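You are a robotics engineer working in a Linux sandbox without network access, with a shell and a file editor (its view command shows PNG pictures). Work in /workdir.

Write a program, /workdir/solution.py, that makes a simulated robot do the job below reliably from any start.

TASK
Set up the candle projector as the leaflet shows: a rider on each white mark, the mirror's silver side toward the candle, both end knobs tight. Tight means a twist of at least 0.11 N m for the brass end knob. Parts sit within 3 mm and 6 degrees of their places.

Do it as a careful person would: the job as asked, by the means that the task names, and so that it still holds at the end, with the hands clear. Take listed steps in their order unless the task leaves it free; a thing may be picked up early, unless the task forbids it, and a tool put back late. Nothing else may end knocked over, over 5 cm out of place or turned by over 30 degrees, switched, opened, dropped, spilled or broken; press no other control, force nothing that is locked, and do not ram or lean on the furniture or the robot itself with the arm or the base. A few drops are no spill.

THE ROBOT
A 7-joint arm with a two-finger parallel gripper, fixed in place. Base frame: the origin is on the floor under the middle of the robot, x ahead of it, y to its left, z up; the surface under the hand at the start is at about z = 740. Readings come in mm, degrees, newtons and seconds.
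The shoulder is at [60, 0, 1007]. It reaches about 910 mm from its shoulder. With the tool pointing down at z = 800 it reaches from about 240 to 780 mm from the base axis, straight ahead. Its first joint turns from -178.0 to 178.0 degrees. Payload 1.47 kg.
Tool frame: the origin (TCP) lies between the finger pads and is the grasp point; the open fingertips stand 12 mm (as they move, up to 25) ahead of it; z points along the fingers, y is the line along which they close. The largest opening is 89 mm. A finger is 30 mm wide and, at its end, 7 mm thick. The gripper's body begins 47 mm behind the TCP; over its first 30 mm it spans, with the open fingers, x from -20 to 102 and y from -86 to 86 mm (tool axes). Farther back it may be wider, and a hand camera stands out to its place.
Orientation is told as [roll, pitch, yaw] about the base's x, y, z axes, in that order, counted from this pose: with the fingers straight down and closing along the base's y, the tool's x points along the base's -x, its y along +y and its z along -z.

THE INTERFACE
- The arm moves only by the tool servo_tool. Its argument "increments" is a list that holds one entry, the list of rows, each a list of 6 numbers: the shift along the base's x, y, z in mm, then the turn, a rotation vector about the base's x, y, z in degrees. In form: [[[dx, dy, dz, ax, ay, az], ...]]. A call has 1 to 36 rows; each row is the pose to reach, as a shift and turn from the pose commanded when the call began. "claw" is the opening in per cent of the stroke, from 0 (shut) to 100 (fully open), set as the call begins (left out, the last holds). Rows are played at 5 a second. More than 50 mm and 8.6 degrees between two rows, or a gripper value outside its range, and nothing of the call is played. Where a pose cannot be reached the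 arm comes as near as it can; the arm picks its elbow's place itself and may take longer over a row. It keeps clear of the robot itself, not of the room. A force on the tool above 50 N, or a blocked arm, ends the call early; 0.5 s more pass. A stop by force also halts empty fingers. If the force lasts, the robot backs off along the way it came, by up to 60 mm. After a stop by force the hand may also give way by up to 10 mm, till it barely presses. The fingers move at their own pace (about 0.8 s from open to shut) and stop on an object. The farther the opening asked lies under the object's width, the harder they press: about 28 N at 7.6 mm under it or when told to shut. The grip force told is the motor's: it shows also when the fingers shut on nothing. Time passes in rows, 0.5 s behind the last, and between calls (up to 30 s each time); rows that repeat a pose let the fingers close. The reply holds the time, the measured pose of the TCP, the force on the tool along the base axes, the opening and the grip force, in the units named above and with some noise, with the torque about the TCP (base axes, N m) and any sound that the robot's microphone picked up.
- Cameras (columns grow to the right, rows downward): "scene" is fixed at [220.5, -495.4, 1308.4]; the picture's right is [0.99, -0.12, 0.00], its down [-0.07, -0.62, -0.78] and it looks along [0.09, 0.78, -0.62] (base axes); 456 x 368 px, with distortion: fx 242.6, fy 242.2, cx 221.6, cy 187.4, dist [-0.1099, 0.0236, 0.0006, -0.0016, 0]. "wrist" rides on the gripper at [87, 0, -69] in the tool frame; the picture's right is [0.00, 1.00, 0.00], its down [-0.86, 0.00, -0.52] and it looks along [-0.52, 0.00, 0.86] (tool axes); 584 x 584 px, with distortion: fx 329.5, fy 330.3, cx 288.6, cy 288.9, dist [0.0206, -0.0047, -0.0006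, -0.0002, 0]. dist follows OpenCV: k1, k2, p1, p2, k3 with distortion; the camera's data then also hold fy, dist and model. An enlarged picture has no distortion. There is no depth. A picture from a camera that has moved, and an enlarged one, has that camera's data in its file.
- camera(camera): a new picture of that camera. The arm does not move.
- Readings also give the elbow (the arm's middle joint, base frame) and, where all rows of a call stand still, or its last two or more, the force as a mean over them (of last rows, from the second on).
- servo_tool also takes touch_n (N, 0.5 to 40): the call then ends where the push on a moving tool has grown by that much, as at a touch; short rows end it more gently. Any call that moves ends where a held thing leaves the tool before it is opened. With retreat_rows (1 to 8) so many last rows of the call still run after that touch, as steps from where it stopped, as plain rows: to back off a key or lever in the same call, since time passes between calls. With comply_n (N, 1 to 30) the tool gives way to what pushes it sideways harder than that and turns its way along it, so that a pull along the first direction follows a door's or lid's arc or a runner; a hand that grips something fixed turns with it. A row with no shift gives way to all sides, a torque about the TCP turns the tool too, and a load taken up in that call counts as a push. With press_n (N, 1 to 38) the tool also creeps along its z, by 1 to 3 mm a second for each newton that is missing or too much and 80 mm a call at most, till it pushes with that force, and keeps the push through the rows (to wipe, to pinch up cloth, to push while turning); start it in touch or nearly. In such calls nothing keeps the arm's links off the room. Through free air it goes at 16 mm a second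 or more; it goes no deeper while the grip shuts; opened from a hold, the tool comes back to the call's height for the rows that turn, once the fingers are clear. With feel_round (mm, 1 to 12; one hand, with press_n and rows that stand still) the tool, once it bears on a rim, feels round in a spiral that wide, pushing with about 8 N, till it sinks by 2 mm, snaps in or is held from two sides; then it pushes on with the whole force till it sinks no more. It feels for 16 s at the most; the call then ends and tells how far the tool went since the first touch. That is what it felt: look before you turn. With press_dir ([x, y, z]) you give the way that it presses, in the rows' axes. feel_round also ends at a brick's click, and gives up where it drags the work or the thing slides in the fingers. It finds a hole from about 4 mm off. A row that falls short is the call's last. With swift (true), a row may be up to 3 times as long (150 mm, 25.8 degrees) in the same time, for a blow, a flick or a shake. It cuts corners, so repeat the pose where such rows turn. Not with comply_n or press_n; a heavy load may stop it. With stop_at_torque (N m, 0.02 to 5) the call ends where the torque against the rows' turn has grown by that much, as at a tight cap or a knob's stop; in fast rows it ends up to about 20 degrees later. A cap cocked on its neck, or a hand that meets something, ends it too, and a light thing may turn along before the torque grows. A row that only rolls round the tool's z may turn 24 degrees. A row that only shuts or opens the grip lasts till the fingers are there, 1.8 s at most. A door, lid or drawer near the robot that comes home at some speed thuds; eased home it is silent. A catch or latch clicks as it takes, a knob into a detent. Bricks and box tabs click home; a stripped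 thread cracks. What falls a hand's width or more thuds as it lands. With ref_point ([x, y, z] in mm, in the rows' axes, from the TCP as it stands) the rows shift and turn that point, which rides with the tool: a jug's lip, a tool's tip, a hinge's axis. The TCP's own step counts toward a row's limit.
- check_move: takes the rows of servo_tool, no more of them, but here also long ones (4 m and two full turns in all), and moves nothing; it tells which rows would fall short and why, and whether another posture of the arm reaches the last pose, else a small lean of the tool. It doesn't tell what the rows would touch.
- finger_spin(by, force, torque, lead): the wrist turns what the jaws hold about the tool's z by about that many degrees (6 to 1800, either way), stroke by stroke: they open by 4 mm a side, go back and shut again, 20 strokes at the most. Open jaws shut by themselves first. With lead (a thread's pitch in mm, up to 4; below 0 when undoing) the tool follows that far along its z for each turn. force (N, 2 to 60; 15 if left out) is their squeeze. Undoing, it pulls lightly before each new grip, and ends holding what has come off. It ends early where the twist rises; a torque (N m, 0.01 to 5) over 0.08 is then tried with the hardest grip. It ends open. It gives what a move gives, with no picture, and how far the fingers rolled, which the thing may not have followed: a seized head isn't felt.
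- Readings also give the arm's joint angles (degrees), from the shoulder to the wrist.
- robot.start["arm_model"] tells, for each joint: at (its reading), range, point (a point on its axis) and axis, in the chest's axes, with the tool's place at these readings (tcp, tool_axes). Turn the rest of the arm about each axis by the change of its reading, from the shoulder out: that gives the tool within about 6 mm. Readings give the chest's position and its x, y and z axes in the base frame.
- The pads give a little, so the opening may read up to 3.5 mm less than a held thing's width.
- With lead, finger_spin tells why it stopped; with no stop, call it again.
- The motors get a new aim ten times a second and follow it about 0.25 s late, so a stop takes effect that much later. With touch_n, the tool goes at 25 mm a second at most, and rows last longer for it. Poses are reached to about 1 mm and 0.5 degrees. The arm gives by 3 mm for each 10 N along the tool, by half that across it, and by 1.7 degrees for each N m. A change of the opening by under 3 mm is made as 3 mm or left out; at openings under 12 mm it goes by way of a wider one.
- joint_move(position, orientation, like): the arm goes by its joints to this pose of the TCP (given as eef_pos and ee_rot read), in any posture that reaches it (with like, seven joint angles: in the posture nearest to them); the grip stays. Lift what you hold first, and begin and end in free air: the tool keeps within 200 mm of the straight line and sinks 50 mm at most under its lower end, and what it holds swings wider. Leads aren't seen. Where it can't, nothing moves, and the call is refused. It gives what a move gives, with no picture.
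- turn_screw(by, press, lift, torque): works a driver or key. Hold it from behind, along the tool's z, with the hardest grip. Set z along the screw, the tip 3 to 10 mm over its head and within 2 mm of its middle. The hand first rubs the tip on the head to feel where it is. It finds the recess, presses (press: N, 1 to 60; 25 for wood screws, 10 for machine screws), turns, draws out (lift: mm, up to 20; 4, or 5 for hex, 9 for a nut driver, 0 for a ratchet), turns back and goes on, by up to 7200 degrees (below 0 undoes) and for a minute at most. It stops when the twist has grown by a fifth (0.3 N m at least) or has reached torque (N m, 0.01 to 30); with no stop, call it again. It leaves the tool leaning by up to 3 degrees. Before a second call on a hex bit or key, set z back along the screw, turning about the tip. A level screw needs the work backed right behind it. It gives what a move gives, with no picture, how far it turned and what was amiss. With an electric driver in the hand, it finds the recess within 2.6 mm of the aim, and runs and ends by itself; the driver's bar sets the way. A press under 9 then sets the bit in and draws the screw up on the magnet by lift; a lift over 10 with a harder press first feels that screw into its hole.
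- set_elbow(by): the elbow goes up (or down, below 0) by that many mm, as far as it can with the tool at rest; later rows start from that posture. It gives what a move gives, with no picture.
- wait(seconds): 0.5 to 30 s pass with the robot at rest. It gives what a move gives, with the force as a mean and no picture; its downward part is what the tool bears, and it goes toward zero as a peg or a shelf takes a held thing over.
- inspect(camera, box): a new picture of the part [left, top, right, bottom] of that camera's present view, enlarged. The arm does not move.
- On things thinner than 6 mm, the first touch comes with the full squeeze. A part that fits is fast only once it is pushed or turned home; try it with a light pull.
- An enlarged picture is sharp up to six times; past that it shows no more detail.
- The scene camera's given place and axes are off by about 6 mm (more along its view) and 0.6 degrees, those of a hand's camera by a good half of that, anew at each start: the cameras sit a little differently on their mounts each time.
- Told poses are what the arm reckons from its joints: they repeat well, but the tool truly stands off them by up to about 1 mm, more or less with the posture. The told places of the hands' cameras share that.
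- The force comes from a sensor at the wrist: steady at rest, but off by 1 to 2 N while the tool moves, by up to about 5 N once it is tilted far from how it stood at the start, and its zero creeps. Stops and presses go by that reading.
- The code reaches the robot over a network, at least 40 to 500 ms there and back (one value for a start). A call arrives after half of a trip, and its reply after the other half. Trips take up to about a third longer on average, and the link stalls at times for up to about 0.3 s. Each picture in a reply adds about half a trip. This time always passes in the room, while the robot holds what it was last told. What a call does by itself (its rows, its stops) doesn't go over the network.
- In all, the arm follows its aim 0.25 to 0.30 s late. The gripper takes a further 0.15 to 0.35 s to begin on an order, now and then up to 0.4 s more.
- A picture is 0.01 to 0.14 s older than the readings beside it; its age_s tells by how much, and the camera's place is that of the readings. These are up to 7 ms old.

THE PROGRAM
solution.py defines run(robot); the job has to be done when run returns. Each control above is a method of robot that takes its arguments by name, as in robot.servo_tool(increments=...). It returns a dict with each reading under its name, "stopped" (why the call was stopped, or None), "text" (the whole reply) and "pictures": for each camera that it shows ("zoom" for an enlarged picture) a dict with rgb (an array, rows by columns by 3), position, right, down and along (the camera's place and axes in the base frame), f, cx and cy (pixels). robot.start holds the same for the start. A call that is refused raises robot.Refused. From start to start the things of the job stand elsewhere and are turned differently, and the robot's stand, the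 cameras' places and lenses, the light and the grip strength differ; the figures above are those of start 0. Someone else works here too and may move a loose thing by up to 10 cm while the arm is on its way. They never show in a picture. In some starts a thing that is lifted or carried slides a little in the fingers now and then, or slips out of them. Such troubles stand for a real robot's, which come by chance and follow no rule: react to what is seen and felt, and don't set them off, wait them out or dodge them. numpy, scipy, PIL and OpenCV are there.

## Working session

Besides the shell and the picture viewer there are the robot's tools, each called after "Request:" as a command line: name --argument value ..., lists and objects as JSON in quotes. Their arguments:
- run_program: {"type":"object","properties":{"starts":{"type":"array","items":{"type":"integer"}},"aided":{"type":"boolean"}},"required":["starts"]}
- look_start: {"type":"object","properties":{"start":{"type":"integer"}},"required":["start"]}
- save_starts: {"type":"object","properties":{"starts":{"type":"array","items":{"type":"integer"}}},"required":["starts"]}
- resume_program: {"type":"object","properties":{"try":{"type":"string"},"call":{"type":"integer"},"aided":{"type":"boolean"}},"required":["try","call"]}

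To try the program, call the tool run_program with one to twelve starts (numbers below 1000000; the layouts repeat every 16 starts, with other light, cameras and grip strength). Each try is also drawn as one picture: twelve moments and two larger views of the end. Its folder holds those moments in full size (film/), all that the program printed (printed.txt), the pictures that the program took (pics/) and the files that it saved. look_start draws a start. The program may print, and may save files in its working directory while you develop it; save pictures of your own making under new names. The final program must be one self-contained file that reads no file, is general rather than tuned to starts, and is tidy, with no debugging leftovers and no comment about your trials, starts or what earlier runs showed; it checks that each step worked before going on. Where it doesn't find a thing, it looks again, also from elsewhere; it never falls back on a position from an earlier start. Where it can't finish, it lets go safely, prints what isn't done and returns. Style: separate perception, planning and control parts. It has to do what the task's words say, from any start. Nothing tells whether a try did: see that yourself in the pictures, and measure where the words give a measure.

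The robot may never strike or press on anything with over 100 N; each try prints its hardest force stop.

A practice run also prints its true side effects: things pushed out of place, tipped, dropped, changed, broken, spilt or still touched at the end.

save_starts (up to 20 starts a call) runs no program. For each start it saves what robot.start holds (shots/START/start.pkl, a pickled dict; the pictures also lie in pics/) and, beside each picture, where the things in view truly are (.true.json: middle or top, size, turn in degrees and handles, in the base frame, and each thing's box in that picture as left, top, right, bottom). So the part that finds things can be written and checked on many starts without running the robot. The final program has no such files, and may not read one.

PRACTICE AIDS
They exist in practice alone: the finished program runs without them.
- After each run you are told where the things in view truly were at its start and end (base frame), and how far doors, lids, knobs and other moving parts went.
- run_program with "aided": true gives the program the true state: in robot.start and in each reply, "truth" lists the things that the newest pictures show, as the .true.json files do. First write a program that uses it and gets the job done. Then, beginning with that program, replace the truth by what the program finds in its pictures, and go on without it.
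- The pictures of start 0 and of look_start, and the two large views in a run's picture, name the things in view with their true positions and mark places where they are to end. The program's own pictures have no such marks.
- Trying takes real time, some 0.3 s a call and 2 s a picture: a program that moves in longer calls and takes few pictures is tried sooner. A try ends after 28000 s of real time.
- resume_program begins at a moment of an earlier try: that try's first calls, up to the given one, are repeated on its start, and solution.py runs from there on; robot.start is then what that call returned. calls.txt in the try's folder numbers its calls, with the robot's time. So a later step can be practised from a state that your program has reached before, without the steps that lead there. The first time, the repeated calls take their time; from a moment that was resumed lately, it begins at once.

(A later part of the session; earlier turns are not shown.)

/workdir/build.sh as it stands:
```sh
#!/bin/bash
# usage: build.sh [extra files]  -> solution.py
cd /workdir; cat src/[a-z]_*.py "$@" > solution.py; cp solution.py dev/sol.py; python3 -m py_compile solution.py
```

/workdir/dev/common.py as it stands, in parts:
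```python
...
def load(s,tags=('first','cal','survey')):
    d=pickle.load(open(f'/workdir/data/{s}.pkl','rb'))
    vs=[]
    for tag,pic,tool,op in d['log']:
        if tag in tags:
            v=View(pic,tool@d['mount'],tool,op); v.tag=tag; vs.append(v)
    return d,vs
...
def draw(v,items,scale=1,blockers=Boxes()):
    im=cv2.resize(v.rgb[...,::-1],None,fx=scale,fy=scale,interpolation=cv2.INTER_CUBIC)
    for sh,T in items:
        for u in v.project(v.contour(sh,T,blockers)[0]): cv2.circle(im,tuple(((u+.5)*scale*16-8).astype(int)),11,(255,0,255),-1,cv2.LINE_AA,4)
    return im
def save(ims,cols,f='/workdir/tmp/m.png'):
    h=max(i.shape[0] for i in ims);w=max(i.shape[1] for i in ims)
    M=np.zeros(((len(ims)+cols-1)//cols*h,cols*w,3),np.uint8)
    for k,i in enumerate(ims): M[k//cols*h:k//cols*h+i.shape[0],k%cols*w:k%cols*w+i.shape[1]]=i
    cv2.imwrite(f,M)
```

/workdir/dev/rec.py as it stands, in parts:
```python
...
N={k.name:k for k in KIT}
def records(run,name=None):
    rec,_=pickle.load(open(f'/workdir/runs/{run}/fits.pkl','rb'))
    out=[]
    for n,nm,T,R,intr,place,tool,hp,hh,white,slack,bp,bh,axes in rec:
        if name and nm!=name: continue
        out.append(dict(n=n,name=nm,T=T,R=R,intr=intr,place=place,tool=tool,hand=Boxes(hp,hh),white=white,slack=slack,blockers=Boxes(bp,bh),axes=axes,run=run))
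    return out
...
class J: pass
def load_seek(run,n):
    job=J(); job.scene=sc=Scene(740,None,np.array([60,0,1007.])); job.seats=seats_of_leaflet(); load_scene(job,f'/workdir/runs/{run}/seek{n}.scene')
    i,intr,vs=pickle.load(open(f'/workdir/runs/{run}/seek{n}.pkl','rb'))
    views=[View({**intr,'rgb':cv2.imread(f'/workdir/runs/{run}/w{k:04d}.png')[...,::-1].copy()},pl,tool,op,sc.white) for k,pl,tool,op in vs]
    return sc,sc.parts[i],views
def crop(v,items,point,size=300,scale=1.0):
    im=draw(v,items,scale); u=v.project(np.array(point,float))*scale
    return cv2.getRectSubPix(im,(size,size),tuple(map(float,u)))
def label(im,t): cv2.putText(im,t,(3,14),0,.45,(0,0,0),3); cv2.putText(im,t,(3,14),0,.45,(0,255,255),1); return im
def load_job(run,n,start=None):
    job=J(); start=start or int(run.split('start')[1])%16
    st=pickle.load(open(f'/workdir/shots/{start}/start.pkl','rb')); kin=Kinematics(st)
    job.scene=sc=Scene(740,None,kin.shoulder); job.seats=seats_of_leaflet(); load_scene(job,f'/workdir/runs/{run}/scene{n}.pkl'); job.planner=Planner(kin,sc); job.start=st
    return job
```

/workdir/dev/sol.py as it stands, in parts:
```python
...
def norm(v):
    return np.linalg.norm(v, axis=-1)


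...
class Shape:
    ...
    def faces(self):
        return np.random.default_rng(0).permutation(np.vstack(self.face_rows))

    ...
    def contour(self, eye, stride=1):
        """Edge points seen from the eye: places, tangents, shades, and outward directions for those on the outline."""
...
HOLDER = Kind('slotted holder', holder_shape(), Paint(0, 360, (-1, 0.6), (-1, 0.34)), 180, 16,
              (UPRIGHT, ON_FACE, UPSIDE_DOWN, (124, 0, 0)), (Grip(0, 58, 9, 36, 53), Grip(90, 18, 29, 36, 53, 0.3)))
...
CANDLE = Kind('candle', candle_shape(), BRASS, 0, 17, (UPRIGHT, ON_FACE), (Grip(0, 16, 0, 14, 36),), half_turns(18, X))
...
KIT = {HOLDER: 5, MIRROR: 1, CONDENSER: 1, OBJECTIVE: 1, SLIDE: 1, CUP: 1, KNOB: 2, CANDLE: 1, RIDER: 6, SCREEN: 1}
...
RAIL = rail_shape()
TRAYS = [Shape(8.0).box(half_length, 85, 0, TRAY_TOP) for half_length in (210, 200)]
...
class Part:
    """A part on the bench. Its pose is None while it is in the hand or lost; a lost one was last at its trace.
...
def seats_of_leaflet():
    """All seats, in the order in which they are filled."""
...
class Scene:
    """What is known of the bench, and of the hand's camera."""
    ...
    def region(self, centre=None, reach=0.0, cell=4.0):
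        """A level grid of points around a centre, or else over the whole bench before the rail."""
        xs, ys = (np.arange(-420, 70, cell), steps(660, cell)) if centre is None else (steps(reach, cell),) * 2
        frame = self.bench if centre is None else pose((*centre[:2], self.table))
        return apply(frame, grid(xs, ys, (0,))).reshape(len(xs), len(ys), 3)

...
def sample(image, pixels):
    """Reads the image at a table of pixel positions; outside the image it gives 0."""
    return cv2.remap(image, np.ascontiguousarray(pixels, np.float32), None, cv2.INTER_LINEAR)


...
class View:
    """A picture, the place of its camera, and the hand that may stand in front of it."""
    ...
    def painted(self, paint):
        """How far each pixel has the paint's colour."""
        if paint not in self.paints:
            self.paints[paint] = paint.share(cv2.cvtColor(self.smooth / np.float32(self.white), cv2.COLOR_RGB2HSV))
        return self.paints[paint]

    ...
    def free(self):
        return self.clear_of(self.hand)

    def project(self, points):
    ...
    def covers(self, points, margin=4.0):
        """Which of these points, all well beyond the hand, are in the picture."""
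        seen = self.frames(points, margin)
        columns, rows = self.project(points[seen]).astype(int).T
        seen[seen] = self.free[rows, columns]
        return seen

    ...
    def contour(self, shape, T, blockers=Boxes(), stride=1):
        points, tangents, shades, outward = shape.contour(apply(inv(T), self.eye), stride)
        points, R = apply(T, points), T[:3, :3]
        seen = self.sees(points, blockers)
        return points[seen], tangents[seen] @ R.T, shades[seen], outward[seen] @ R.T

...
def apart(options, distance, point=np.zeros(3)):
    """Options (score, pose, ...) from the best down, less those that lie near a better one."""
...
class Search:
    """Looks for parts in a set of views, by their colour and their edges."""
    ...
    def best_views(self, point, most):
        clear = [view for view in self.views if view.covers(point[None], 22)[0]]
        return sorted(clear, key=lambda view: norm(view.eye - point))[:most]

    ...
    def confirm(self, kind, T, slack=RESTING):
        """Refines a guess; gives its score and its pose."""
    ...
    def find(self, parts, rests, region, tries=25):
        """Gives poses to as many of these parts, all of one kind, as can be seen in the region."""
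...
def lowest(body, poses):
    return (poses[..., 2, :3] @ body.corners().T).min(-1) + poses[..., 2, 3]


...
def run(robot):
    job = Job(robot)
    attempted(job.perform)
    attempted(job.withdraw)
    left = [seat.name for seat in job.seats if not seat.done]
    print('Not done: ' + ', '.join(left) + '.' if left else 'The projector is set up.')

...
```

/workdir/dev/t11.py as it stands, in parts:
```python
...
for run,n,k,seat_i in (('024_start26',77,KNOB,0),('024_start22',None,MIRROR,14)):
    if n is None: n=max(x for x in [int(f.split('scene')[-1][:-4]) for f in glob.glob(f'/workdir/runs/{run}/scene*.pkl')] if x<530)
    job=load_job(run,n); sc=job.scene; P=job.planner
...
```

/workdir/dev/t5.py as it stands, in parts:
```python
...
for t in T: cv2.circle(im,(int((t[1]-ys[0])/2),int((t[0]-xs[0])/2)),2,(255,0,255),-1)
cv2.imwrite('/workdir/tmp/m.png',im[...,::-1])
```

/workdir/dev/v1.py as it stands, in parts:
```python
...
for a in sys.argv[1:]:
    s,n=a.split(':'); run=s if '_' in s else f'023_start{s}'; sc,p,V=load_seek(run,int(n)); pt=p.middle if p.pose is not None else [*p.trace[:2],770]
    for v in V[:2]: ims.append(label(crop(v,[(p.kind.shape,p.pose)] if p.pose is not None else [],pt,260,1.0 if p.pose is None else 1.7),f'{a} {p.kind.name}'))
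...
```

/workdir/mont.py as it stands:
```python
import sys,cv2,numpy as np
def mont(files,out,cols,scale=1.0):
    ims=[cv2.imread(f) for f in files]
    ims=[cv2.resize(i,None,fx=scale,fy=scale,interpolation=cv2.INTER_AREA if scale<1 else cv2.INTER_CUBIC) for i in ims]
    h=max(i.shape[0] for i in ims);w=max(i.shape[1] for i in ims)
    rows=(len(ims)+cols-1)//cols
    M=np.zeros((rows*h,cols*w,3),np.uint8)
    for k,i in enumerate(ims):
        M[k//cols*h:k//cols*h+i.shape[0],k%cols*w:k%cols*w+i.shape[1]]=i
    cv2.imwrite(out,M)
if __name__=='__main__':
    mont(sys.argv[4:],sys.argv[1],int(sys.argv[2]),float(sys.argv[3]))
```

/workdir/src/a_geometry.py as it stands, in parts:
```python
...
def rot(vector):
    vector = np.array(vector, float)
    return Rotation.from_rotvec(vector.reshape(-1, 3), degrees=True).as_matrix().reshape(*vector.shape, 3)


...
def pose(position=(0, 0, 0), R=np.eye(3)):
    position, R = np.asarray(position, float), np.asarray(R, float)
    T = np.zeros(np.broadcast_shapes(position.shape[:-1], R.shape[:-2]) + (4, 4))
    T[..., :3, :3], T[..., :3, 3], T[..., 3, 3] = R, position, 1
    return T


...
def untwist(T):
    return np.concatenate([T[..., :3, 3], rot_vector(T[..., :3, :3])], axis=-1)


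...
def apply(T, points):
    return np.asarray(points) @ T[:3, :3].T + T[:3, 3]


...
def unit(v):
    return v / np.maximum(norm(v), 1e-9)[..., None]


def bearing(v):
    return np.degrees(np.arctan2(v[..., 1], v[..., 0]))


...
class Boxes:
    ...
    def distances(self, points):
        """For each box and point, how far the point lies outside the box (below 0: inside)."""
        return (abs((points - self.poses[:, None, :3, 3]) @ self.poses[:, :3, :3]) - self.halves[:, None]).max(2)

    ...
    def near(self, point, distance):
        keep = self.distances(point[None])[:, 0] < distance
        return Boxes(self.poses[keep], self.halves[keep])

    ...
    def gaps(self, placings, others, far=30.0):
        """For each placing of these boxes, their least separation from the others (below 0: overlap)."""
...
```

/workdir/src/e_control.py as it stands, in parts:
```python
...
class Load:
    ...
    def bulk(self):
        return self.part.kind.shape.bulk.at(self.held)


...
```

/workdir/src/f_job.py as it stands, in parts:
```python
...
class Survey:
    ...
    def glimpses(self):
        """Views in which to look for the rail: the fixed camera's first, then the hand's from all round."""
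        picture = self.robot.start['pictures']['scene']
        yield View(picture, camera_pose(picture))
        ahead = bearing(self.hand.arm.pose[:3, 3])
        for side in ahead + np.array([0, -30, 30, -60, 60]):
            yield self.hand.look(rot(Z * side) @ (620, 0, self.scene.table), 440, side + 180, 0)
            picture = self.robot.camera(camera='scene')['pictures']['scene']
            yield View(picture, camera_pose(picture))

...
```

```bash
cd /workdir && sed -i 's/np.array(\[0, -30, 30, -60, 60\])/np.array([0, -25, 25, -50, 50])/' src/f_job.py && for s in 10 11 12 13; do echo "== $s"; grep -E " seek " runs/023_start$s/log.txt | sed -E 's/array//g; s/ +/ /g; s/ [0-9]+s\]/]/' | cut -c1-120 | awk '{printf "%s; ", $0} END {print ""}' | sed -E 's/\.[0-9]+//g'; done
```

```text
== 10
[111] seek end knob [223 505 848] 3 (([287. , 483, 753]), ([-1., 0., -0.])); [138] seek end knob [465 299 846] 3 (([465, 300, 773. ]), ([-0., -0., 1.])); [298] seek rider [269 733 815] 14 False; [325] seek rider [269 733 815] 3 (([218, 597, 780]), ([0., 0., 1.])); [381] seek rider [213 597 844] 14 False; [408] seek rider [131 650 843] 3 (([130, 650 , 779 ]), ([0., 0., 1.])); [464] seek rider [213 597 844] 14 False; [543] seek rider [213 597 844] 14 False; [622] seek rider [213 597 844] 14 False; [701] seek rider [213 597 844] 14 False; [728] seek rider [213 597 844] 3 (([142, 704, 779]), ([0., 0., 1.])); [784] seek rider [182 692 845] 14 False; [863] seek rider [182 692 845] 14 False; [890] seek rider [100 753 860] 3 (([ 77 , 770, 779]), ([ 0., -0., 1.])); [946] seek rider [182 692 845] 14 False; [1025] seek slotted holder [305 448 871] 3 (([305, 443, 790]), ([0., 0., 1.])); [1140] seek slotted holder [504 488 872] 14 False; [1183] seek slotted holder [504 488 872] 3 (([398, 508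, 749]), ([-1., 0., 0.])); [1239] seek slotted holder [473 529 844] 14 False; [1311] seek slotted holder [473 530 844] 14 False; [1367] seek slotted holder [473 529 844] 14 False; [1423] seek slotted holder [473 530 844] 14 False; [1479] seek slotted holder [473 529 844] 14 False; [1535] seek slotted holder [473 530 844] 14 False; [1591] seek slotted holder [473 529 844] 14 False; [1647] seek slotted holder [473 530 844] 14 False; [1703] seek slotted holder [473 529 844] 14 False; [1775] seek slotted holder [473 530 844] 14 False; [1831] seek slotted holder [473 529 844] 14 False; [1887] seek slotted holder [473 530 844] 14 False; [1943] seek slotted holder [473 529 844] 14 False; [1999] seek slotted holder [473 530 844] 14 False; [2055] seek slotted holder [473 529 844] 14 False; 
== 11
[226] seek end knob [ 608 -131 818] 14 False; [294] seek end knob [ 608 -131 818] 14 False; [350] seek end knob [ 608 -131 818] 14 False; [406] seek end knob [ 608 -131 818] 14 False; [456] seek rider [561 207 841] 3 (([547, 213 , 756]), ([0., 0., 1.])); [485] seek rider [547 213 756] 3 (([548, 213, 756]), ([0., 0., 1.])); [502] seek rider [548 213 756] 3 (([546, 213 , 756]), ([0., 0., 1.])); [519] seek rider [546 213 756] 3 (([546, 213, 756]), ([0., 0., 1.])); [536] seek rider [546 213 756] 3 (([546, 213, 756]), ([0., 0., 1.])); [553] seek rider [546 213 756] 3 (([547, 213, 756]), ([-0., 0., 1.])); [582] seek rider [547 213 756] 3 (([548, 213, 756]), ([-0., 0., 1.])); [599] seek rider [548 213 756] 3 (([546, 213, 756]), ([0., 0., 1.])); [644] seek rider [500 141 845] 3 (([494, 141, 780]), ([ 0., -0., 1.])); [716] seek rider [542 157 854] 3 (([551, 137, 768]), ([0., 1., 0.])); [746] seek rider [551 137 768] 3 (([556, 136, 768]), ([-0., 1., -0.])); [764] seek rider [556 136 768] 3 (([554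, 136, 768]), ([ 0., 1., -0.])); [786] seek rider [554 136 768] 4 (([554, 136, 768]), ([0., 1., 0.])); [820] seek slotted holder [520 106 864] 3 (([478, 146, 773 ]), ([-1., -0., 0.])); [866] seek slotted holder [397 -47 805 ] 3 (([396, -47, 774]), ([ 0., -0., 1.])); [915] seek slotted holder [606 -18 872] 3 (([587, 114, 767]), ([-0., 0., -1.])); [988] seek arrow slide [601 39 885] 3 (([713, 63, 744 ]), ([-1., 0., 0.])); 
== 12
[95] seek end knob [523 455 834] 3 (([414 , 461, 772]), ([-0., -0., -1.])); [135] seek end knob [505 515 834] 3 (([486, 526, 772]), ([-0., 0., 1.])); [375] seek rider [658 305 814] 14 (([459, 475, 779]), ([0., 0., 1.])); [414] seek rider [641 298 845] 3 (([538, 240, 779]), ([ 0., -0., -1.])); [519] seek rider [530 457 779] 14 (([466, 245, 783]), ([-1., 0., -0.])); [577] seek rider [535 370 858] 3 (([522, 351 , 783]), ([-1., -0., -0.])); [653] seek rider [639 153 848] 3 (([578, 189 , 755]), ([0., 0., 1.])); [717] seek rider [488 262 783 ] 3 (([502, 269, 783]), ([-1., 0., -0.])); [858] seek slotted holder [658 162 844] 14 False; [945] seek slotted holder [504. 75 872] 14 False; [1001] seek slotted holder [658 162 844] 14 False; [1079] seek slotted holder [504. 75 872] 14 False; [1135] seek slotted holder [658 162 844] 14 False; [1191] seek slotted holder [504. 75 872] 14 False; [1247] seek slotted holder [658 162 844] 14 False; [1319] seek slotted holder [504. 75 872] 14 False; [1375] seek slotted holder [658 162 844] 14 False; [1431] seek slotted holder [504. 75 872] 14 False; [1487] seek slotted holder [658 162 844] 14 False; [1543] seek slotted holder [504. 75 872] 14 False; [1599] seek slotted holder [658 162 844] 14 False; [1655] seek slotted holder [504. 75 872] 14 False; [1711] seek slotted holder [658 162 844] 14 False; [1767] seek slotted holder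 [504. 75 872] 14 False; [1823] seek slotted holder [658 162 844] 14 False; [1895] seek slotted holder [504. 75 872] 14 False; [1951] seek slotted holder [658 162 844] 14 False; [2007] seek slotted holder [504. 75 872] 14 False; [2063] seek slotted holder [658 162 844] 14 False; [2119] seek slotted holder [504. 75 872] 14 False; [2175] seek slotted holder [658 162 844] 14 False; [2227] seek green condenser [546 145 879] 3 (([608, 136 , 773]), ([ 0., -0., 1.])); [2260] seek green condenser [608 136 773] 3 (([597, 136, 764]), ([-0., 1., -0.])); [2287] seek arrow slide [573 -68 880] 3 (([624, 13, 764]), ([-0., 1., -0.])); 
== 13
[139] seek end knob [504 340 834] 14 False; [223] seek end knob [609 325 819 ] 14 False; [279] seek end knob [504 340 834] 14 False; [335] seek end knob [609 325 819 ] 14 False; [391] seek end knob [504 340 834] 14 False; [447] seek end knob [609 325 819 ] 14 False; [503] seek end knob [504 340 834] 14 False; [559] seek end knob [609 325 819 ] 14 False; [615] seek end knob [504 340 834] 14 False; [671] seek end knob [609 325 819 ] 14 False; [727] seek end knob [504 340 834] 14 False; [795] seek end knob [609 325 819 ] 14 False; [851] seek end knob [504 340 834] 14 False; [907] seek end knob [609 325 819 ] 14 False; [963] seek end knob [504 340 834] 14 False; [1019] seek end knob [609 325 819 ] 14 False; [1075] seek end knob [504 340 834] 14 False; [1147] seek rider [608 276 814] 14 False; [1192] seek rider [608 276 814] 3 (([565, 281, 767]), ([ 0., 1., -0.])); [1285] seek rider [581 285 841] 14 False; [1302] seek rider [581 285 841] 3 (([545, 288, 767]), ([-0., 1., 0.])); [1314] seek rider [565 281 767] 3 (([555, 256, 767]), ([-0. , 1. , 0])); [1374] seek rider [555 256 767] 14 False; [1404] seek rider [545 288 767] 3 (([541, 290, 767]), ([ 0., 1.,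 -0.])); [1460] seek rider [555 256 767] 14 (([554, 247 , 755]), ([-0., -0., 1.])); [1494] seek rider [445 326 791 ] 3 (([468, 347, 779]), ([-0., 0., 1.])); [1512] seek rider [554 247 755] 3 (([554, 276, 755]), ([ 0., -0., 1.])); [1539] seek rider [561 132 845] 3 (([562, 202, 755]), ([ 0., -0., -1.])); [1568] seek rider [554 276 755] 3 (([553, 151, 755]), ([-0., 0., -1.])); [1665] seek rider [553 170 854] 3 (([560, 83, 755 ]), ([-0., 0., 1.])); [1750] seek slotted holder [609 -11 845] 3 (([543, -32, 748]), ([-1., 0., -0.])); [1800] seek green condenser [488 46 879 ] 3 (([488, 45. , 797]), ([-0., 0., -1.])); [1969] seek red objective [566 -22. 935] 14 False; [2042] seek red objective [566 -22. 935] 14 False; [2098] seek red objective [566 -22. 935] 14 False; [2154] seek red objective [566 -22. 935] 14 False; 
```

```bash
cd /workdir && export OMP_NUM_THREADS=1 OPENBLAS_NUM_THREADS=1 && ./build.sh tmp/dbg.py && cd dev && cat > free.py <<'E'
from rec import *
def things(scene):
    return [(RAIL,scene.rail,scene.solids())]+[(s,T,scene.solids()) for s,T in scene.trays]+[(p.kind.shape,p.pose,scene.solids(p)) for p in scene.parts if p.pose is not None]
def unexplained(view,scene):
    mask=view.free.copy()
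    for shape,T,blockers in things(scene):
        points,tangents,_,_=view.contour(shape,T,blockers)
        ends=view.project(points[:,None]+tangents[:,None]*np.array([[-0.6],[0.6]])*shape.spacing)
        cv2.polylines(mask,np.rint(ends).astype(np.int32),False,0,4)
    return view.edge_maps*np.where(mask,1,0.25).astype(np.float32)/255
def seeds3(S,kind,region,maps):
    scene=S.scene; r=kind.shape.radius
    images=[]
    for view,m in zip(S.views,maps):
        colour=view.painted(kind.paint)*view.free
        outline=cv2.dilate(colour,np.ones((5,5)))*np.clip(m.max(0)-0.25,0,1)
        images.append(cv2.GaussianBlur(colour,(0,0),0.3*r)*cv2.GaussianBlur(outline,(0,0),0.5*r))
    found=[]; solids=scene.solids()
    for height in np.arange(8,125,8):
        spots=region.reshape(-1,3)+height*Z
        total,count=np.zeros(len(spots)),np.zeros(len(spots))
        for view,image in zip(S.views,images):
            seen=view.covers(spots,12)
            total+=seen*np.log(sample(image,view.project(spots).reshape(*region.shape[:2],2)).ravel()+0.01); count+=seen
        score=np.exp(total/np.maximum(count,1))*count/(count+0.5)*(count>1)
        k=np.nonzero(score>0.015)[0]; 
        d=solids.distances(spots[k]).min(0); score[k[(d<2)|(np.minimum(d,height)>r)]]=0
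        table=score.reshape(region.shape[:2]).astype(np.float32)
        for k in np.nonzero((score>0.015)&(table==cv2.dilate(table,np.ones((7,7)))).ravel())[0]: found.append((score[k],pose(spots[k])))
    return [(s,T[:3,3]) for s,T in apart(found,r+5)]
def rate(kind,poses,views,maps,colours):
    rng=np.random.default_rng(0)
    edges=rng.permutation(kind.shape.edges)[:80]; faces=kind.shape.faces[kind.shape.faces[:,6]>0][:50]
    R=np.swapaxes(poses[:,:3,:3],1,2).astype(np.float32); t=poses[:,None,:3,3].astype(np.float32)
    rim,along,skin=edges[:,:3]@R+t,edges[:,3:6]@R,faces[:,:3]@R+t
    total=0
    for view,m,c in zip(views,maps,colours):
        sight=unit((R@(view.eye-t[:,0])[...,None])[...,0]-kind.shape.middle)
        shown=np.maximum(sight@edges[:,6:9].T,sight@edges[:,9:12].T)>0.15
        here=view.project(rim); ways=np.rint(bearing(view.project(rim+along)-here)/22.5).astype(int)%8
        u=np.clip(np.rint(here).astype(int),0,view.size-1)
        e=np.sum(m[ways,u[...,1],u[...,0]]*shown,1)/(shown.sum(1)+3)
        facing=np.maximum(sight@faces[:,3:6].T,0)
        col=np.sum(sample(c,view.project(skin))*facing,1)/(facing.sum(1)+1e-3)
        total=total+e*(0.3+0.7*col if kind.paint.mirrors else col)
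    return total/len(views)
def tumble(S,kind,seed,maps,rng):
    views=S.best_views(seed,4); maps=[maps[S.views.index(v)] for v in views]
    if len(views)<2: return []
    mid=pose(-kind.shape.middle); n=16000
    poses=pose(seed+rng.normal(size=(n,3))*(0.2*kind.shape.radius+2),Rotation.random(n,random_state=rng).as_matrix())
    solids=S.scene.solids().near(seed,90)
    for blur,keep,kids in ((5,400,12),(3.5,200,20),(2.2,100,30),(1.3,60,40),(0.7,30,1)):
        soft=[np.array([cv2.GaussianBlur(x,(0,0),blur) for x in (m+0.5*np.roll(m,1,0)+0.5*np.roll(m,-1,0) if blur>3 else m)]) for m in maps]
        score=rate(kind,poses@mid,views,soft,[v.painted(kind.paint) for v in views])
        order=np.argsort(-score)[:2500]; poses=poses[order]; score=score[order]
        gap=np.minimum(kind.shape.bulk.gaps(poses@mid,solids),lowest(kind.shape.bulk,poses@mid)-S.scene.table)
        score*=np.clip(1.3+(gap+2*blur+4)/10,0.3,1)
        poses=poses[np.argsort(-score)]
        _,first=np.unique(np.rint(untwist(poses)/np.array([8,8,8,20,20,20])/(0.4+blur/5)),axis=0,return_index=True)
        poses=poses[np.sort(first)[:keep]]
        if kids>1:
            noise=rng.normal(size=(kids,len(poses),6))*blur*np.array([.6,.6,.6,*[75/kind.shape.radius]*3]); noise[0]=0
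            poses=(poses@pose(noise[...,:3],rot(noise[...,3:]))).reshape(-1,4,4)
    return poses@mid
def free_find(S,kind,region,tries=4,verbose=True):
    maps=[unexplained(v,S.scene) for v in S.views]; rng=np.random.default_rng(0); out=[]
    for s,seed in seeds3(S,kind,region,maps)[:tries]:
        t=time.time(); res=[S.confirm(kind,T,(3,3,3,5,5,5)) for T in tumble(S,kind,seed,maps,rng)[:12]]
        sc,T=max(res+[(0,None)],key=lambda o:o[0])
        if verbose: print('    seed %.3f'%s,seed.round(),'-> %.2f'%sc,T is not None and (apply(T,kind.shape.middle).round(),T[2,:3].round(2)),'%.0fs'%(time.time()-t))
        out.append((sc,T))
        if sc>0.7: break
    return max(out+[(0,None)],key=lambda o:o[0])
if __name__=='__main__':
    ims=[]
    for a in sys.argv[1:]:
        s,n=a.split(':'); run=s if '_' in s else f'023_start{s}'; sc,p,V=load_seek(run,int(n)); old=p.pose; p.pose=None
        S=Search(sc,V[:4]); print(a,p.kind.name,p.trace.round(),'' if old is None else 'level %.2f'%S.confirm(p.kind,old)[0])
        score,T=free_find(S,p.kind,sc.region(p.trace,160))
        pt=[*p.trace[:2],770] if T is None else apply(T,p.kind.shape.middle)
        for v in V[:2]: ims.append(label(crop(v,[] if T is None else [(p.kind.shape,T)],pt,220,1.8),f'{a} {score:.2f}'))
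    save(ims,8,os.environ.get('OUT','/workdir/tmp/m.png'))
E
(OUT=/workdir/tmp/m1.png python3 free.py 10:298 10:381 10:784 10:1239 10:1311 11:226 11:456 11:716 > ../tmp/o1.txt 2>&1 &  OUT=/workdir/tmp/m2.png python3 free.py 12:858 12:945 12:2227 13:139 13:223 13:1285 13:1374 13:1969 > ../tmp/o2.txt 2>&1; wait); cat ../tmp/o1.txt ../tmp/o2.txt; cd ..; python3 mont.py tmp/m.png 1 1 tmp/m1.png tmp/m2.png
```

```text
10:298 rider [269. 733. 815.] 
    seed 0.368 [373. 817. 772.] -> 0.29 (array([367., 832., 776.]), array([ 0.47, -0.01, -0.88])) 4s
    seed 0.330 [401. 789. 748.] -> 0.27 (array([396., 807., 762.]), array([ 0.44,  0.15, -0.88])) 5s
    seed 0.293 [325. 861. 772.] -> 0.36 (array([339., 872., 771.]), array([ 0.34, -0.05, -0.94])) 4s
    seed 0.261 [429. 725. 764.] -> 0.24 (array([456., 728., 765.]), array([ 0.45,  0.25, -0.86])) 5s
10:381 rider [214. 598. 844.] 
    seed 0.186 [374. 706. 804.] -> 0.14 (array([387., 695., 784.]), array([-0.78, -0.14, -0.61])) 3s
    seed 0.172 [374. 754. 772.] -> 0.00 False 0s
    seed 0.171 [242. 690. 748.] -> 0.43 (array([238., 680., 768.]), array([-0.82,  0.5 , -0.28])) 5s
    seed 0.161 [234. 678. 788.] -> 0.44 (array([238., 677., 773.]), array([-0.84,  0.48, -0.26])) 6s
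10:784 rider [182. 692. 846.] 
    seed 0.299 [342. 824. 772.] -> 0.45 (array([357., 829., 771.]), array([ 0.29,  0.73, -0.62])) 3s
    seed 0.297 [330. 760. 828.] -> 0.25 (array([332., 763., 818.]), array([-0.67,  0.34, -0.66])) 3s
    seed 0.209 [266. 664. 748.] -> 0.32 (array([263., 662., 765.]), array([-0.98,  0.12, -0.15])) 6s
    seed 0.182 [338. 592. 748.] -> 0.35 (array([316., 609., 758.]), array([-0.97, -0.21, -0.12])) 6s
10:1239 slotted holder [473. 529. 845.] 
    seed 0.131 [401. 513. 764.] -> 0.41 (array([403., 508., 766.]), array([ 0.97, -0.23,  0.06])) 9s
    seed 0.123 [413. 517. 812.] -> 0.34 (array([407., 510., 777.]), array([ 0.66, -0.06, -0.75])) 7s
    seed 0.107 [421. 577. 836.] -> 0.18 (array([418., 598., 815.]), array([-0.22, -0.82,  0.53])) 8s
    seed 0.102 [377. 613. 748.] -> 0.13 (array([399., 606., 744.]), array([1.  , 0.03, 0.  ])) 8s
10:1311 slotted holder [473. 531. 845.] 
    seed 0.165 [505. 519. 804.] -> 0.63 (array([504., 524., 799.]), array([-0.67,  0.02, -0.74])) 9s
    seed 0.152 [517. 519. 756.] -> 0.59 (array([511., 523., 760.]), array([ 0.77, -0.13, -0.63])) 8s
    seed 0.125 [401. 515. 764.] -> 0.42 (array([403., 507., 765.]), array([ 0.94, -0.25,  0.21])) 7s
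    seed 0.116 [413. 519. 812.] -> 0.26 (array([410., 516., 791.]), array([ 0.34,  0.05, -0.94])) 7s
11:226 end knob [ 608. -132.  819.] 
    seed 0.482 [ 600. -116.  781.] -> 0.44 (array([ 594., -116.,  784.]), array([-0.81,  0.56, -0.16])) 6s
    seed 0.438 [ 600. -112.  749.] -> 0.13 (array([ 598., -112.,  747.]), array([-0.15, -0.99,  0.02])) 5s
    seed 0.113 [ 584. -120.  765.] -> 0.43 (array([ 594., -116.,  787.]), array([-0.77,  0.58, -0.25])) 6s
    seed 0.061 [ 448. -192.  829.] -> 0.03 (array([ 449., -193.,  821.]), array([ 0.56, -0.55, -0.62])) 4s
11:456 rider [561. 208. 842.] level 0.74
    seed 0.278 [721. 212. 773.] -> 0.30 (array([717., 205., 780.]), array([ 0.62, -0.7 , -0.35])) 3s
    seed 0.229 [673. 220. 829.] -> 0.32 (array([699., 211., 810.]), array([-0.61,  0.72, -0.33])) 3s
    seed 0.221 [681. 284. 789.] -> 0.35 (array([696., 284., 789.]), array([ 0.54,  0.8 , -0.25])) 3s
    seed 0.219 [697. 296. 749.] -> 0.40 (array([705., 278., 768.]), array([-0.12, -0.95,  0.28])) 3s
11:716 rider [542. 157. 854.] level 0.46
    seed 0.249 [702. 205. 773.] -> 0.33 (array([701., 220., 787.]), array([-0.11, -0.85, -0.51])) 4s
    seed 0.201 [670. 221. 821.] -> 0.38 (array([686., 224., 809.]), array([-0.29, -0.85, -0.43])) 4s
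    seed 0.191 [702. 241. 749.] -> 0.24 (array([713., 227., 776.]), array([ 0.48, -0.38, -0.79])) 3s
    seed 0.165 [558. 101. 749.] -> 0.79 (array([554., 128., 760.]), array([0.99, 0.13, 0.05])) 4s
12:858 slotted holder [658. 163. 844.] 
    seed 0.104 [650. 127. 780.] -> 0.35 (array([656., 133., 800.]), array([ 0.24, -0.04, -0.97])) 6s
    seed 0.100 [650. 135. 828.] -> 0.35 (array([657., 131., 806.]), array([-0.01,  0.02, -1.  ])) 6s
    seed 0.061 [654. 231. 844.] -> 0.30 (array([648., 223., 852.]), array([ 0.31,  0.03, -0.95])) 6s
    seed 0.060 [658. 247. 796.] -> 0.33 (array([652., 235., 810.]), array([ 0.26,  0.06, -0.96])) 6s
12:945 slotted holder [504.  76. 872.] 
    seed 0.115 [540.  68. 780.] -> 0.73 (array([525.,  68., 782.]), array([ 0.  , -0.82,  0.57])) 8s
12:2227 green condenser [546. 145. 879.] level 0.91
    seed 0.053 [598. 137. 804.] -> 0.89 (array([602., 137., 780.]), array([ 0.  , -0.27,  0.96])) 5s
13:139 end knob [504. 341. 834.] 
    seed 0.264 [404. 249. 804.] -> 0.66 (array([413., 255., 811.]), array([-0.09, -0.09, -0.99])) 5s
    seed 0.262 [392. 237. 780.] -> 0.76 (array([395., 235., 770.]), array([-0.98,  0.14,  0.11])) 6s
13:223 end knob [610. 326. 819.] 
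    seed 0.182 [482. 346. 804.] -> 0.84 (array([489., 343., 803.]), array([-0.04, -0.19,  0.98])) 5s
13:1285 rider [581. 285. 841.] 
    seed 0.299 [737. 229. 772.] -> 0.43 (array([746., 209., 768.]), array([ 0.48,  0.87, -0.08])) 4s
    seed 0.234 [741. 153. 772.] -> 0.31 (array([739., 170., 776.]), array([ 0.4 , -0.5 , -0.77])) 4s
    seed 0.181 [557. 277. 780.] -> 0.68 (array([541., 291., 764.]), array([ 0.  , -1.  , -0.07])) 7s
    seed 0.177 [557. 281. 828.] -> 0.40 (array([547., 293., 821.]), array([ 0.02, -0.98, -0.22])) 6s
13:1374 rider [555. 257. 768.] 
    seed 0.271 [715. 133. 772.] -> 0.39 (array([733., 131., 775.]), array([ 0.74,  0.56, -0.39])) 3s
    seed 0.229 [715. 217. 772.] -> 0.44 (array([736., 211., 784.]), array([ 0.53,  0.84, -0.11])) 5s
    seed 0.177 [555. 277. 828.] -> 0.53 (array([556., 286., 827.]), array([-0.19,  0.98,  0.09])) 8s
    seed 0.168 [551. 305. 772.] -> 0.25 (array([537., 305., 786.]), array([-0.12, -0.99, -0.12])) 7s
13:1969 red objective [567. -22. 936.] 
    seed 0.125 [567.  -2. 764.] -> 0.96 (array([543.,  -4., 763.]), array([ 0.98, -0.02,  0.17])) 6s
```

View /workdir/tmp/m.png

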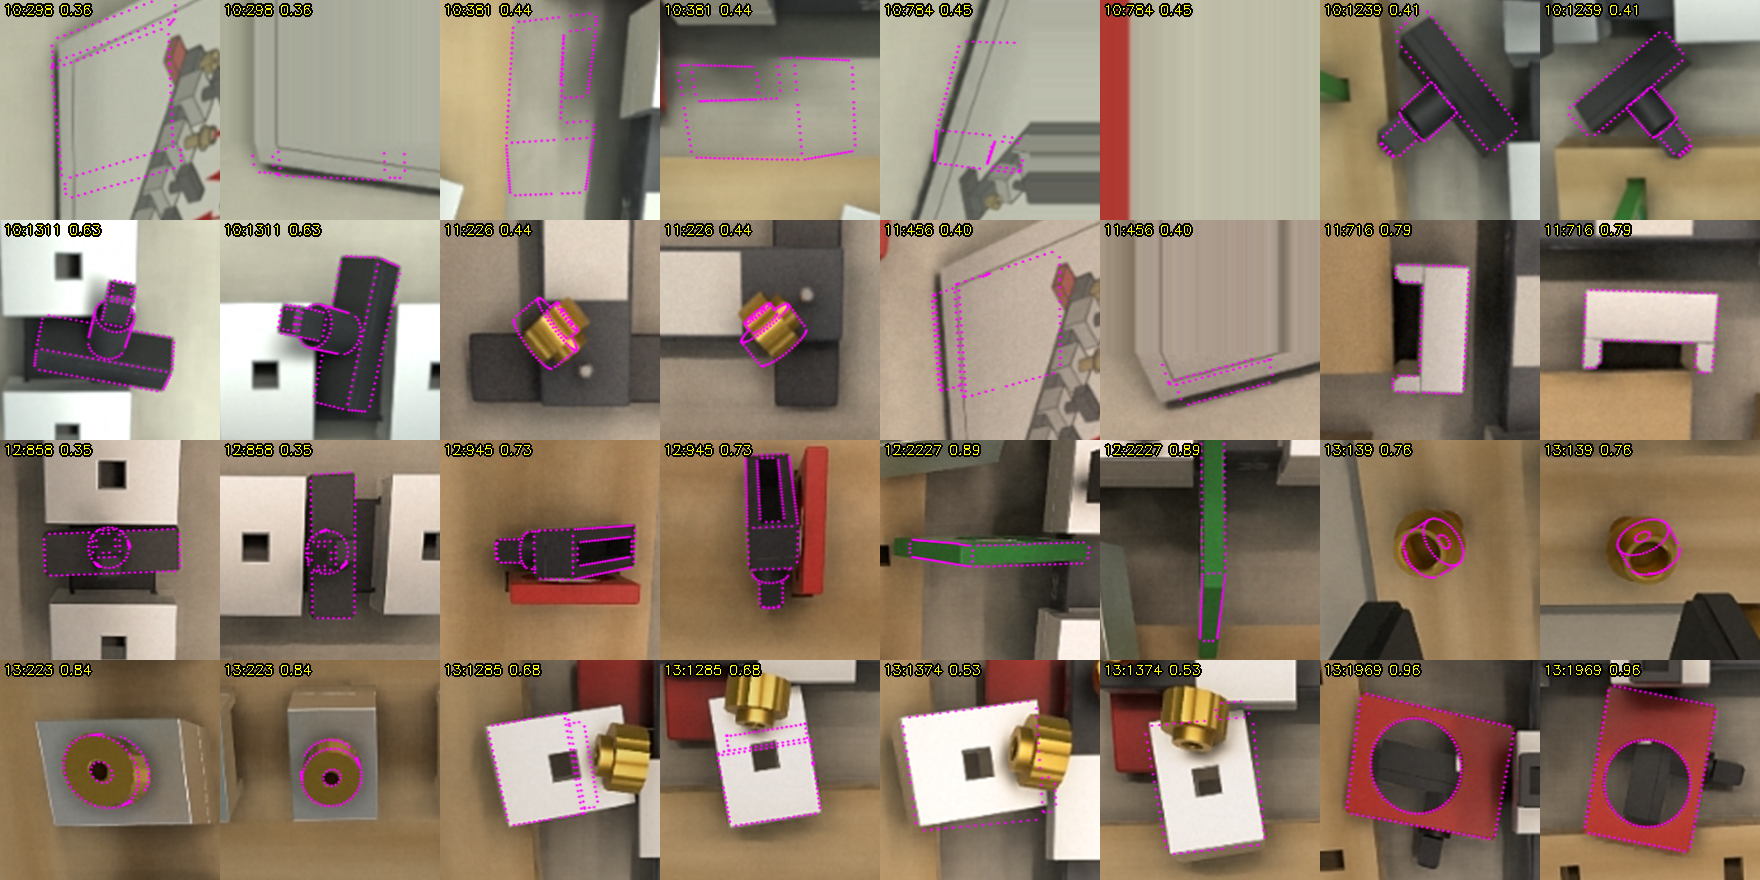

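```bash
cd /workdir/dev && export OMP_NUM_THREADS=1 OPENBLAS_NUM_THREADS=1 && cat > t15.py <<'E'
from free import *
ims=[]
for a in sys.argv[1:]:
    s,n=a.split(':'); run=f'023_start{s}'; sc,p,V=load_seek(run,int(n)); p.pose=None; V=V[:4]
    pt=[*p.trace[:2],770]
    for v in V[:1]:
        m=unexplained(v,sc); u=tuple(map(float,v.project(np.array(pt))))
        known=[(q.kind.shape,q.pose) for q in sc.parts if q.pose is not None]
        for im in (draw(v,known),cv2.cvtColor((m.max(0)*255).astype(np.uint8),8),cv2.cvtColor((v.painted(p.kind.paint)*255).astype(np.uint8),8)):
            ims.append(label(cv2.getRectSubPix(im,(290,290),u),a))
save(ims,6)
E
python3 t15.py 11:226 10:298 10:381 10:784 11:456 13:139
```

```text
(no output)
```

View /workdir/tmp/m.png

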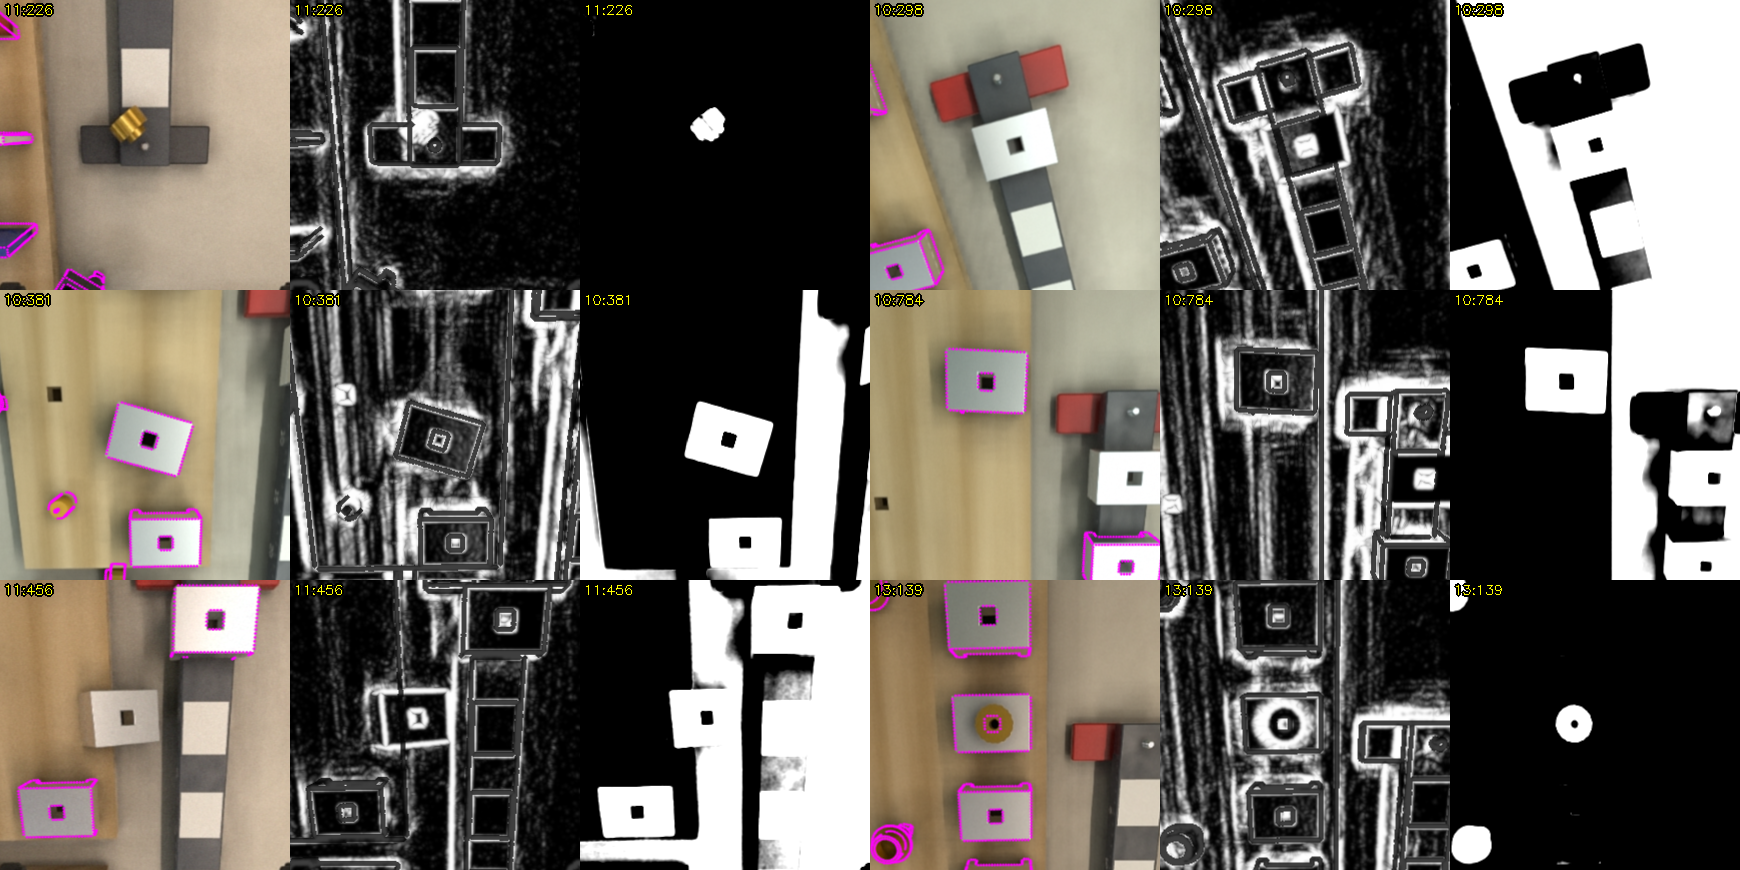

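```bash
cd /workdir/dev && cat t4.py; ls ../data; ls ../runs/024_start26 | grep -vE "^r0|^r1|^scene" | tr '\n' ' '
```

```text
from common import *
KIN=[(HOLDER,5),(MIRROR,1),(CONDENSER,1),(OBJECTIVE,1),(SLIDE,1),(RIDER,6),(CUP,1),(KNOB,2),(CANDLE,1),(SCREEN,1)]
def setup(s):
    d,vs=load(s); sc=Scene(d['rail'][2,3],d['mount'],np.array([60,0,1007.]),rail=d['rail'])
    sc.mount,sc.rail,_=calibrate(vs,sc.mount,sc.rail,3); sc.white=white_of(vs,sc.rail)
    vs=[v for v in vs if v.tag!='cal']
    for v in vs: v.white=sc.white
    return sc,vs
if __name__=='__main__':
  for s in map(int,sys.argv[1:]):
    sc,vs=setup(s); t=time.time()
    sc.trays=spot_trays(vs,sc); print(s,[(int(sh.boxes.halves[0,0]),untwist(T)[[0,1,5]]) for sh,T in sc.trays],round(time.time()-t,1))
    S=Search(sc,vs); reg=sc.region(); TR=truth(s)
    for kind,n in KIN:
        t=time.time(); S.log=[]; ps=[Part(kind) for _ in range(n)]; sc.parts+=ps
        S.find(ps,kind.rests[:2 if kind in(HOLDER,CANDLE) else 1],reg)
        def err(p):
            e=min(norm(p.middle-t['centre']) for t in TR); return f'{e:.0f}' if e<12 else '?'
        print(f'   {kind.name:16s} {time.time()-t:4.1f}s',' '.join(f'{l[0]:.2f}' for l in S.log),'|',' '.join('NONE' if p.pose is None else err(p)+('L' if p.pose[2,2]<.9 else '') for p in ps), round(bearing(ps[0].pose[:3,0])) if kind in(MIRROR,CUP) and ps[0].pose is not None else '')
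    save([draw(v,[(p.kind.shape,p.pose) for p in sc.parts if p.pose is not None]+sc.trays) for v in vs],4,f'/workdir/tmp/d{s}.png')
    pickle.dump((sc.table,sc.mount,sc.rail,[(TRAYS.index(a),b) for a,b in sc.trays],[(p.kind.name,p.pose) for p in sc.parts]),open(f'/workdir/data/scene{s}.pkl','wb'))
1.pkl
10.pkl
11.pkl
12.pkl
13.pkl
14.pkl
15.pkl
16.pkl
2.pkl
21.pkl
3.pkl
4.pkl
6.pkl
7.pkl
8.pkl
9.pkl
scene1.pkl
scene10.pkl
scene11.pkl
scene12.pkl
scene13.pkl
scene14.pkl
scene15.pkl
scene16.pkl
scene2.pkl
scene21.pkl
scene3.pkl
scene4.pkl
scene6.pkl
scene7.pkl
scene8.pkl
scene9.pkl
arm.txt calls.txt film film.png fits.pkl log.txt pics printed.txt seek219.pkl seek219.scene solution.py w0004.png w0008.png w0012.png w0016.png w0020.png w0024.png w0028.png w0032.png w0036.png w0040.png w0044.png w0048.png w0052.png w0056.png w0060.png w0064.png w0068.png w0102.png w0211.png w0215.png w0219.png w0692.png w1037.png 
```

```bash
cd /workdir/dev && export OMP_NUM_THREADS=1 OPENBLAS_NUM_THREADS=1 && cat > t16.py <<'E'
from rec import *
import sol
def survey(run):
    n=min(int(f.split('scene')[-1][:-4]) for f in glob.glob(f'/workdir/runs/{run}/scene*.pkl'))
    job=J(); job.scene=sc=Scene(740,None,np.array([60,0,1007.])); job.seats=seats_of_leaflet()
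    d=pickle.load(open(f'/workdir/runs/{run}/scene{n}.pkl','rb')); sc.table,sc.mount,sc.white,sc.rail,tr,ps=d[:6]
    sc.trays=[(TRAYS[i],T) for i,T in tr]; ref=[Part(N[a],T) for a,T,_ in ps]
    _,vs=pickle.load(open(f'/workdir/runs/{run}/fits.pkl','rb')); intr=json.load(open(f'/workdir/runs/{run}/pics/000_wrist.json'))
    vs=[v for v in vs if v[0]<=n]; vs=vs[:1]+vs[7:]
    return sc,ref,[View({**intr,'rgb':cv2.imread(f'/workdir/runs/{run}/w{k:04d}.png')[...,::-1].copy()},tool@sc.mount,tool,op,sc.white) for k,pl,tool,op in vs]
def evaluate(run):
    sc,ref,V=survey(run); S=Search(sc,V); out=[]; conf=S.confirm; log=[]
    def c(kind,T,*a): r=conf(kind,T,*a); log.append(r); return r
    S.confirm=c; t=time.time()
    for kind,n in KIT.items():
        ps=[Part(kind) for _ in range(n)]; sc.parts+=ps; log.clear()
        S.find(ps,kind.rests[:2 if kind in(HOLDER,CANDLE) else 1],sc.region())
        good=[conf(kind,p.pose)[0] if 0 else max([s for s,T in log if T is p.pose]) for p in ps if p.pose is not None]
        bad=sum(p.pose is None or min(norm(p.middle-q.middle) for q in ref if q.kind is kind)>3 for p in ps)
        false=[s for s,T in log if min(norm(apply(T,kind.shape.middle)-q.middle) for q in ref if q.kind is kind)>15]
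        out.append(f"{kind.name[:3]} {min(good,default=0):.2f}"+(f"/{max(false):.2f}" if false else '')+'!'*int(bad))
    print(run[4:],'g%.1f'%V[2].grain,*out,'%.0fs'%(time.time()-t),flush=True)
if __name__=='__main__':
    for r in sys.argv[1:]: evaluate(r)
E
ls ../runs/022_start5 | grep -E "^w|scene" | head -30 | tr '\n' ' '; (python3 t16.py 024_start26 024_start27 024_start29 023_start10 023_start11 & python3 t16.py 024_start14 024_start15 024_start22 023_start12 023_start13; wait)
```

```text
scene149.pkl scene171.pkl scene233.pkl scene256.pkl scene279.pkl scene284.pkl scene319.pkl scene342.pkl scene368.pkl scene394.pkl scene419.pkl scene441.pkl scene463.pkl scene470.pkl scene493.pkl scene516.pkl scene523.pkl scene548.pkl scene573.pkl scene598.pkl scene621.pkl scene643.pkl scene667.pkl scene68.pkl scene692.pkl scene90.pkl start26 g1.6 slo 0.71 mir 0.81 gre 0.78 red 0.81 arr 0.76 can 0.71 end 0.73 can 0.56 rid 0.70 whi 0.83 27s
start14 g1.6 slo 0.58/0.22! mir 0.79 gre 0.75 red 0.75/0.22 arr 0.71/0.44 can 0.62 end 0.70 can 0.58 rid 0.66 whi 0.77 44s
start27 g0.9 slo 0.58/0.39 mir 0.87 gre 0.87 red 0.83 arr 0.86 can 0.84 end 0.89 can 0.72 rid 0.75/0.28 whi 0.89/0.57 47s
start15 g1.0 slo 0.76/0.30 mir 0.82 gre 0.82 red 0.86 arr 0.80 can 0.79 end 0.83 can 0.60 rid 0.72/0.28 whi 0.88/0.34 31s
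start29 g1.3 slo 0.75 mir 0.84 gre 0.86 red 0.82 arr 0.81/0.49 can 0.79 end 0.84 can 0.62 rid 0.70 whi 0.82/0.53 31s
start22 g0.9 slo 0.78 mir 0.86 gre 0.87 red 0.87 arr 0.84/0.44 can 0.86 end 0.90 can 0.82 rid 0.77/0.22 whi 0.89/0.59 34s
start10 g1.0 slo 0.79 mir 0.83 gre 0.84 red 0.86 arr 0.70/0.44 can 0.78 end 0.90 can 0.68 rid 0.76/0.33 whi 0.66/0.59 28s
start12 g1.2 slo 0.71 mir 0.84 gre 0.84 red 0.83 arr 0.80 can 0.77 end 0.79 can 0.59 rid 0.70/0.25 whi 0.85/0.33 32s
start13 g1.2 slo 0.81 mir 0.86 gre 0.86 red 0.85 arr 0.81 can 0.82 end 0.87 can 0.65 rid 0.76/0.24 whi 0.86/0.57 32s
start11 g1.4 slo 0.48/0.32 mir 0.82 gre 0.80 red 0.78 arr 0.72 can 0.72 end 0.76 can 0.60 rid 0.70 whi 0.83 41s
```

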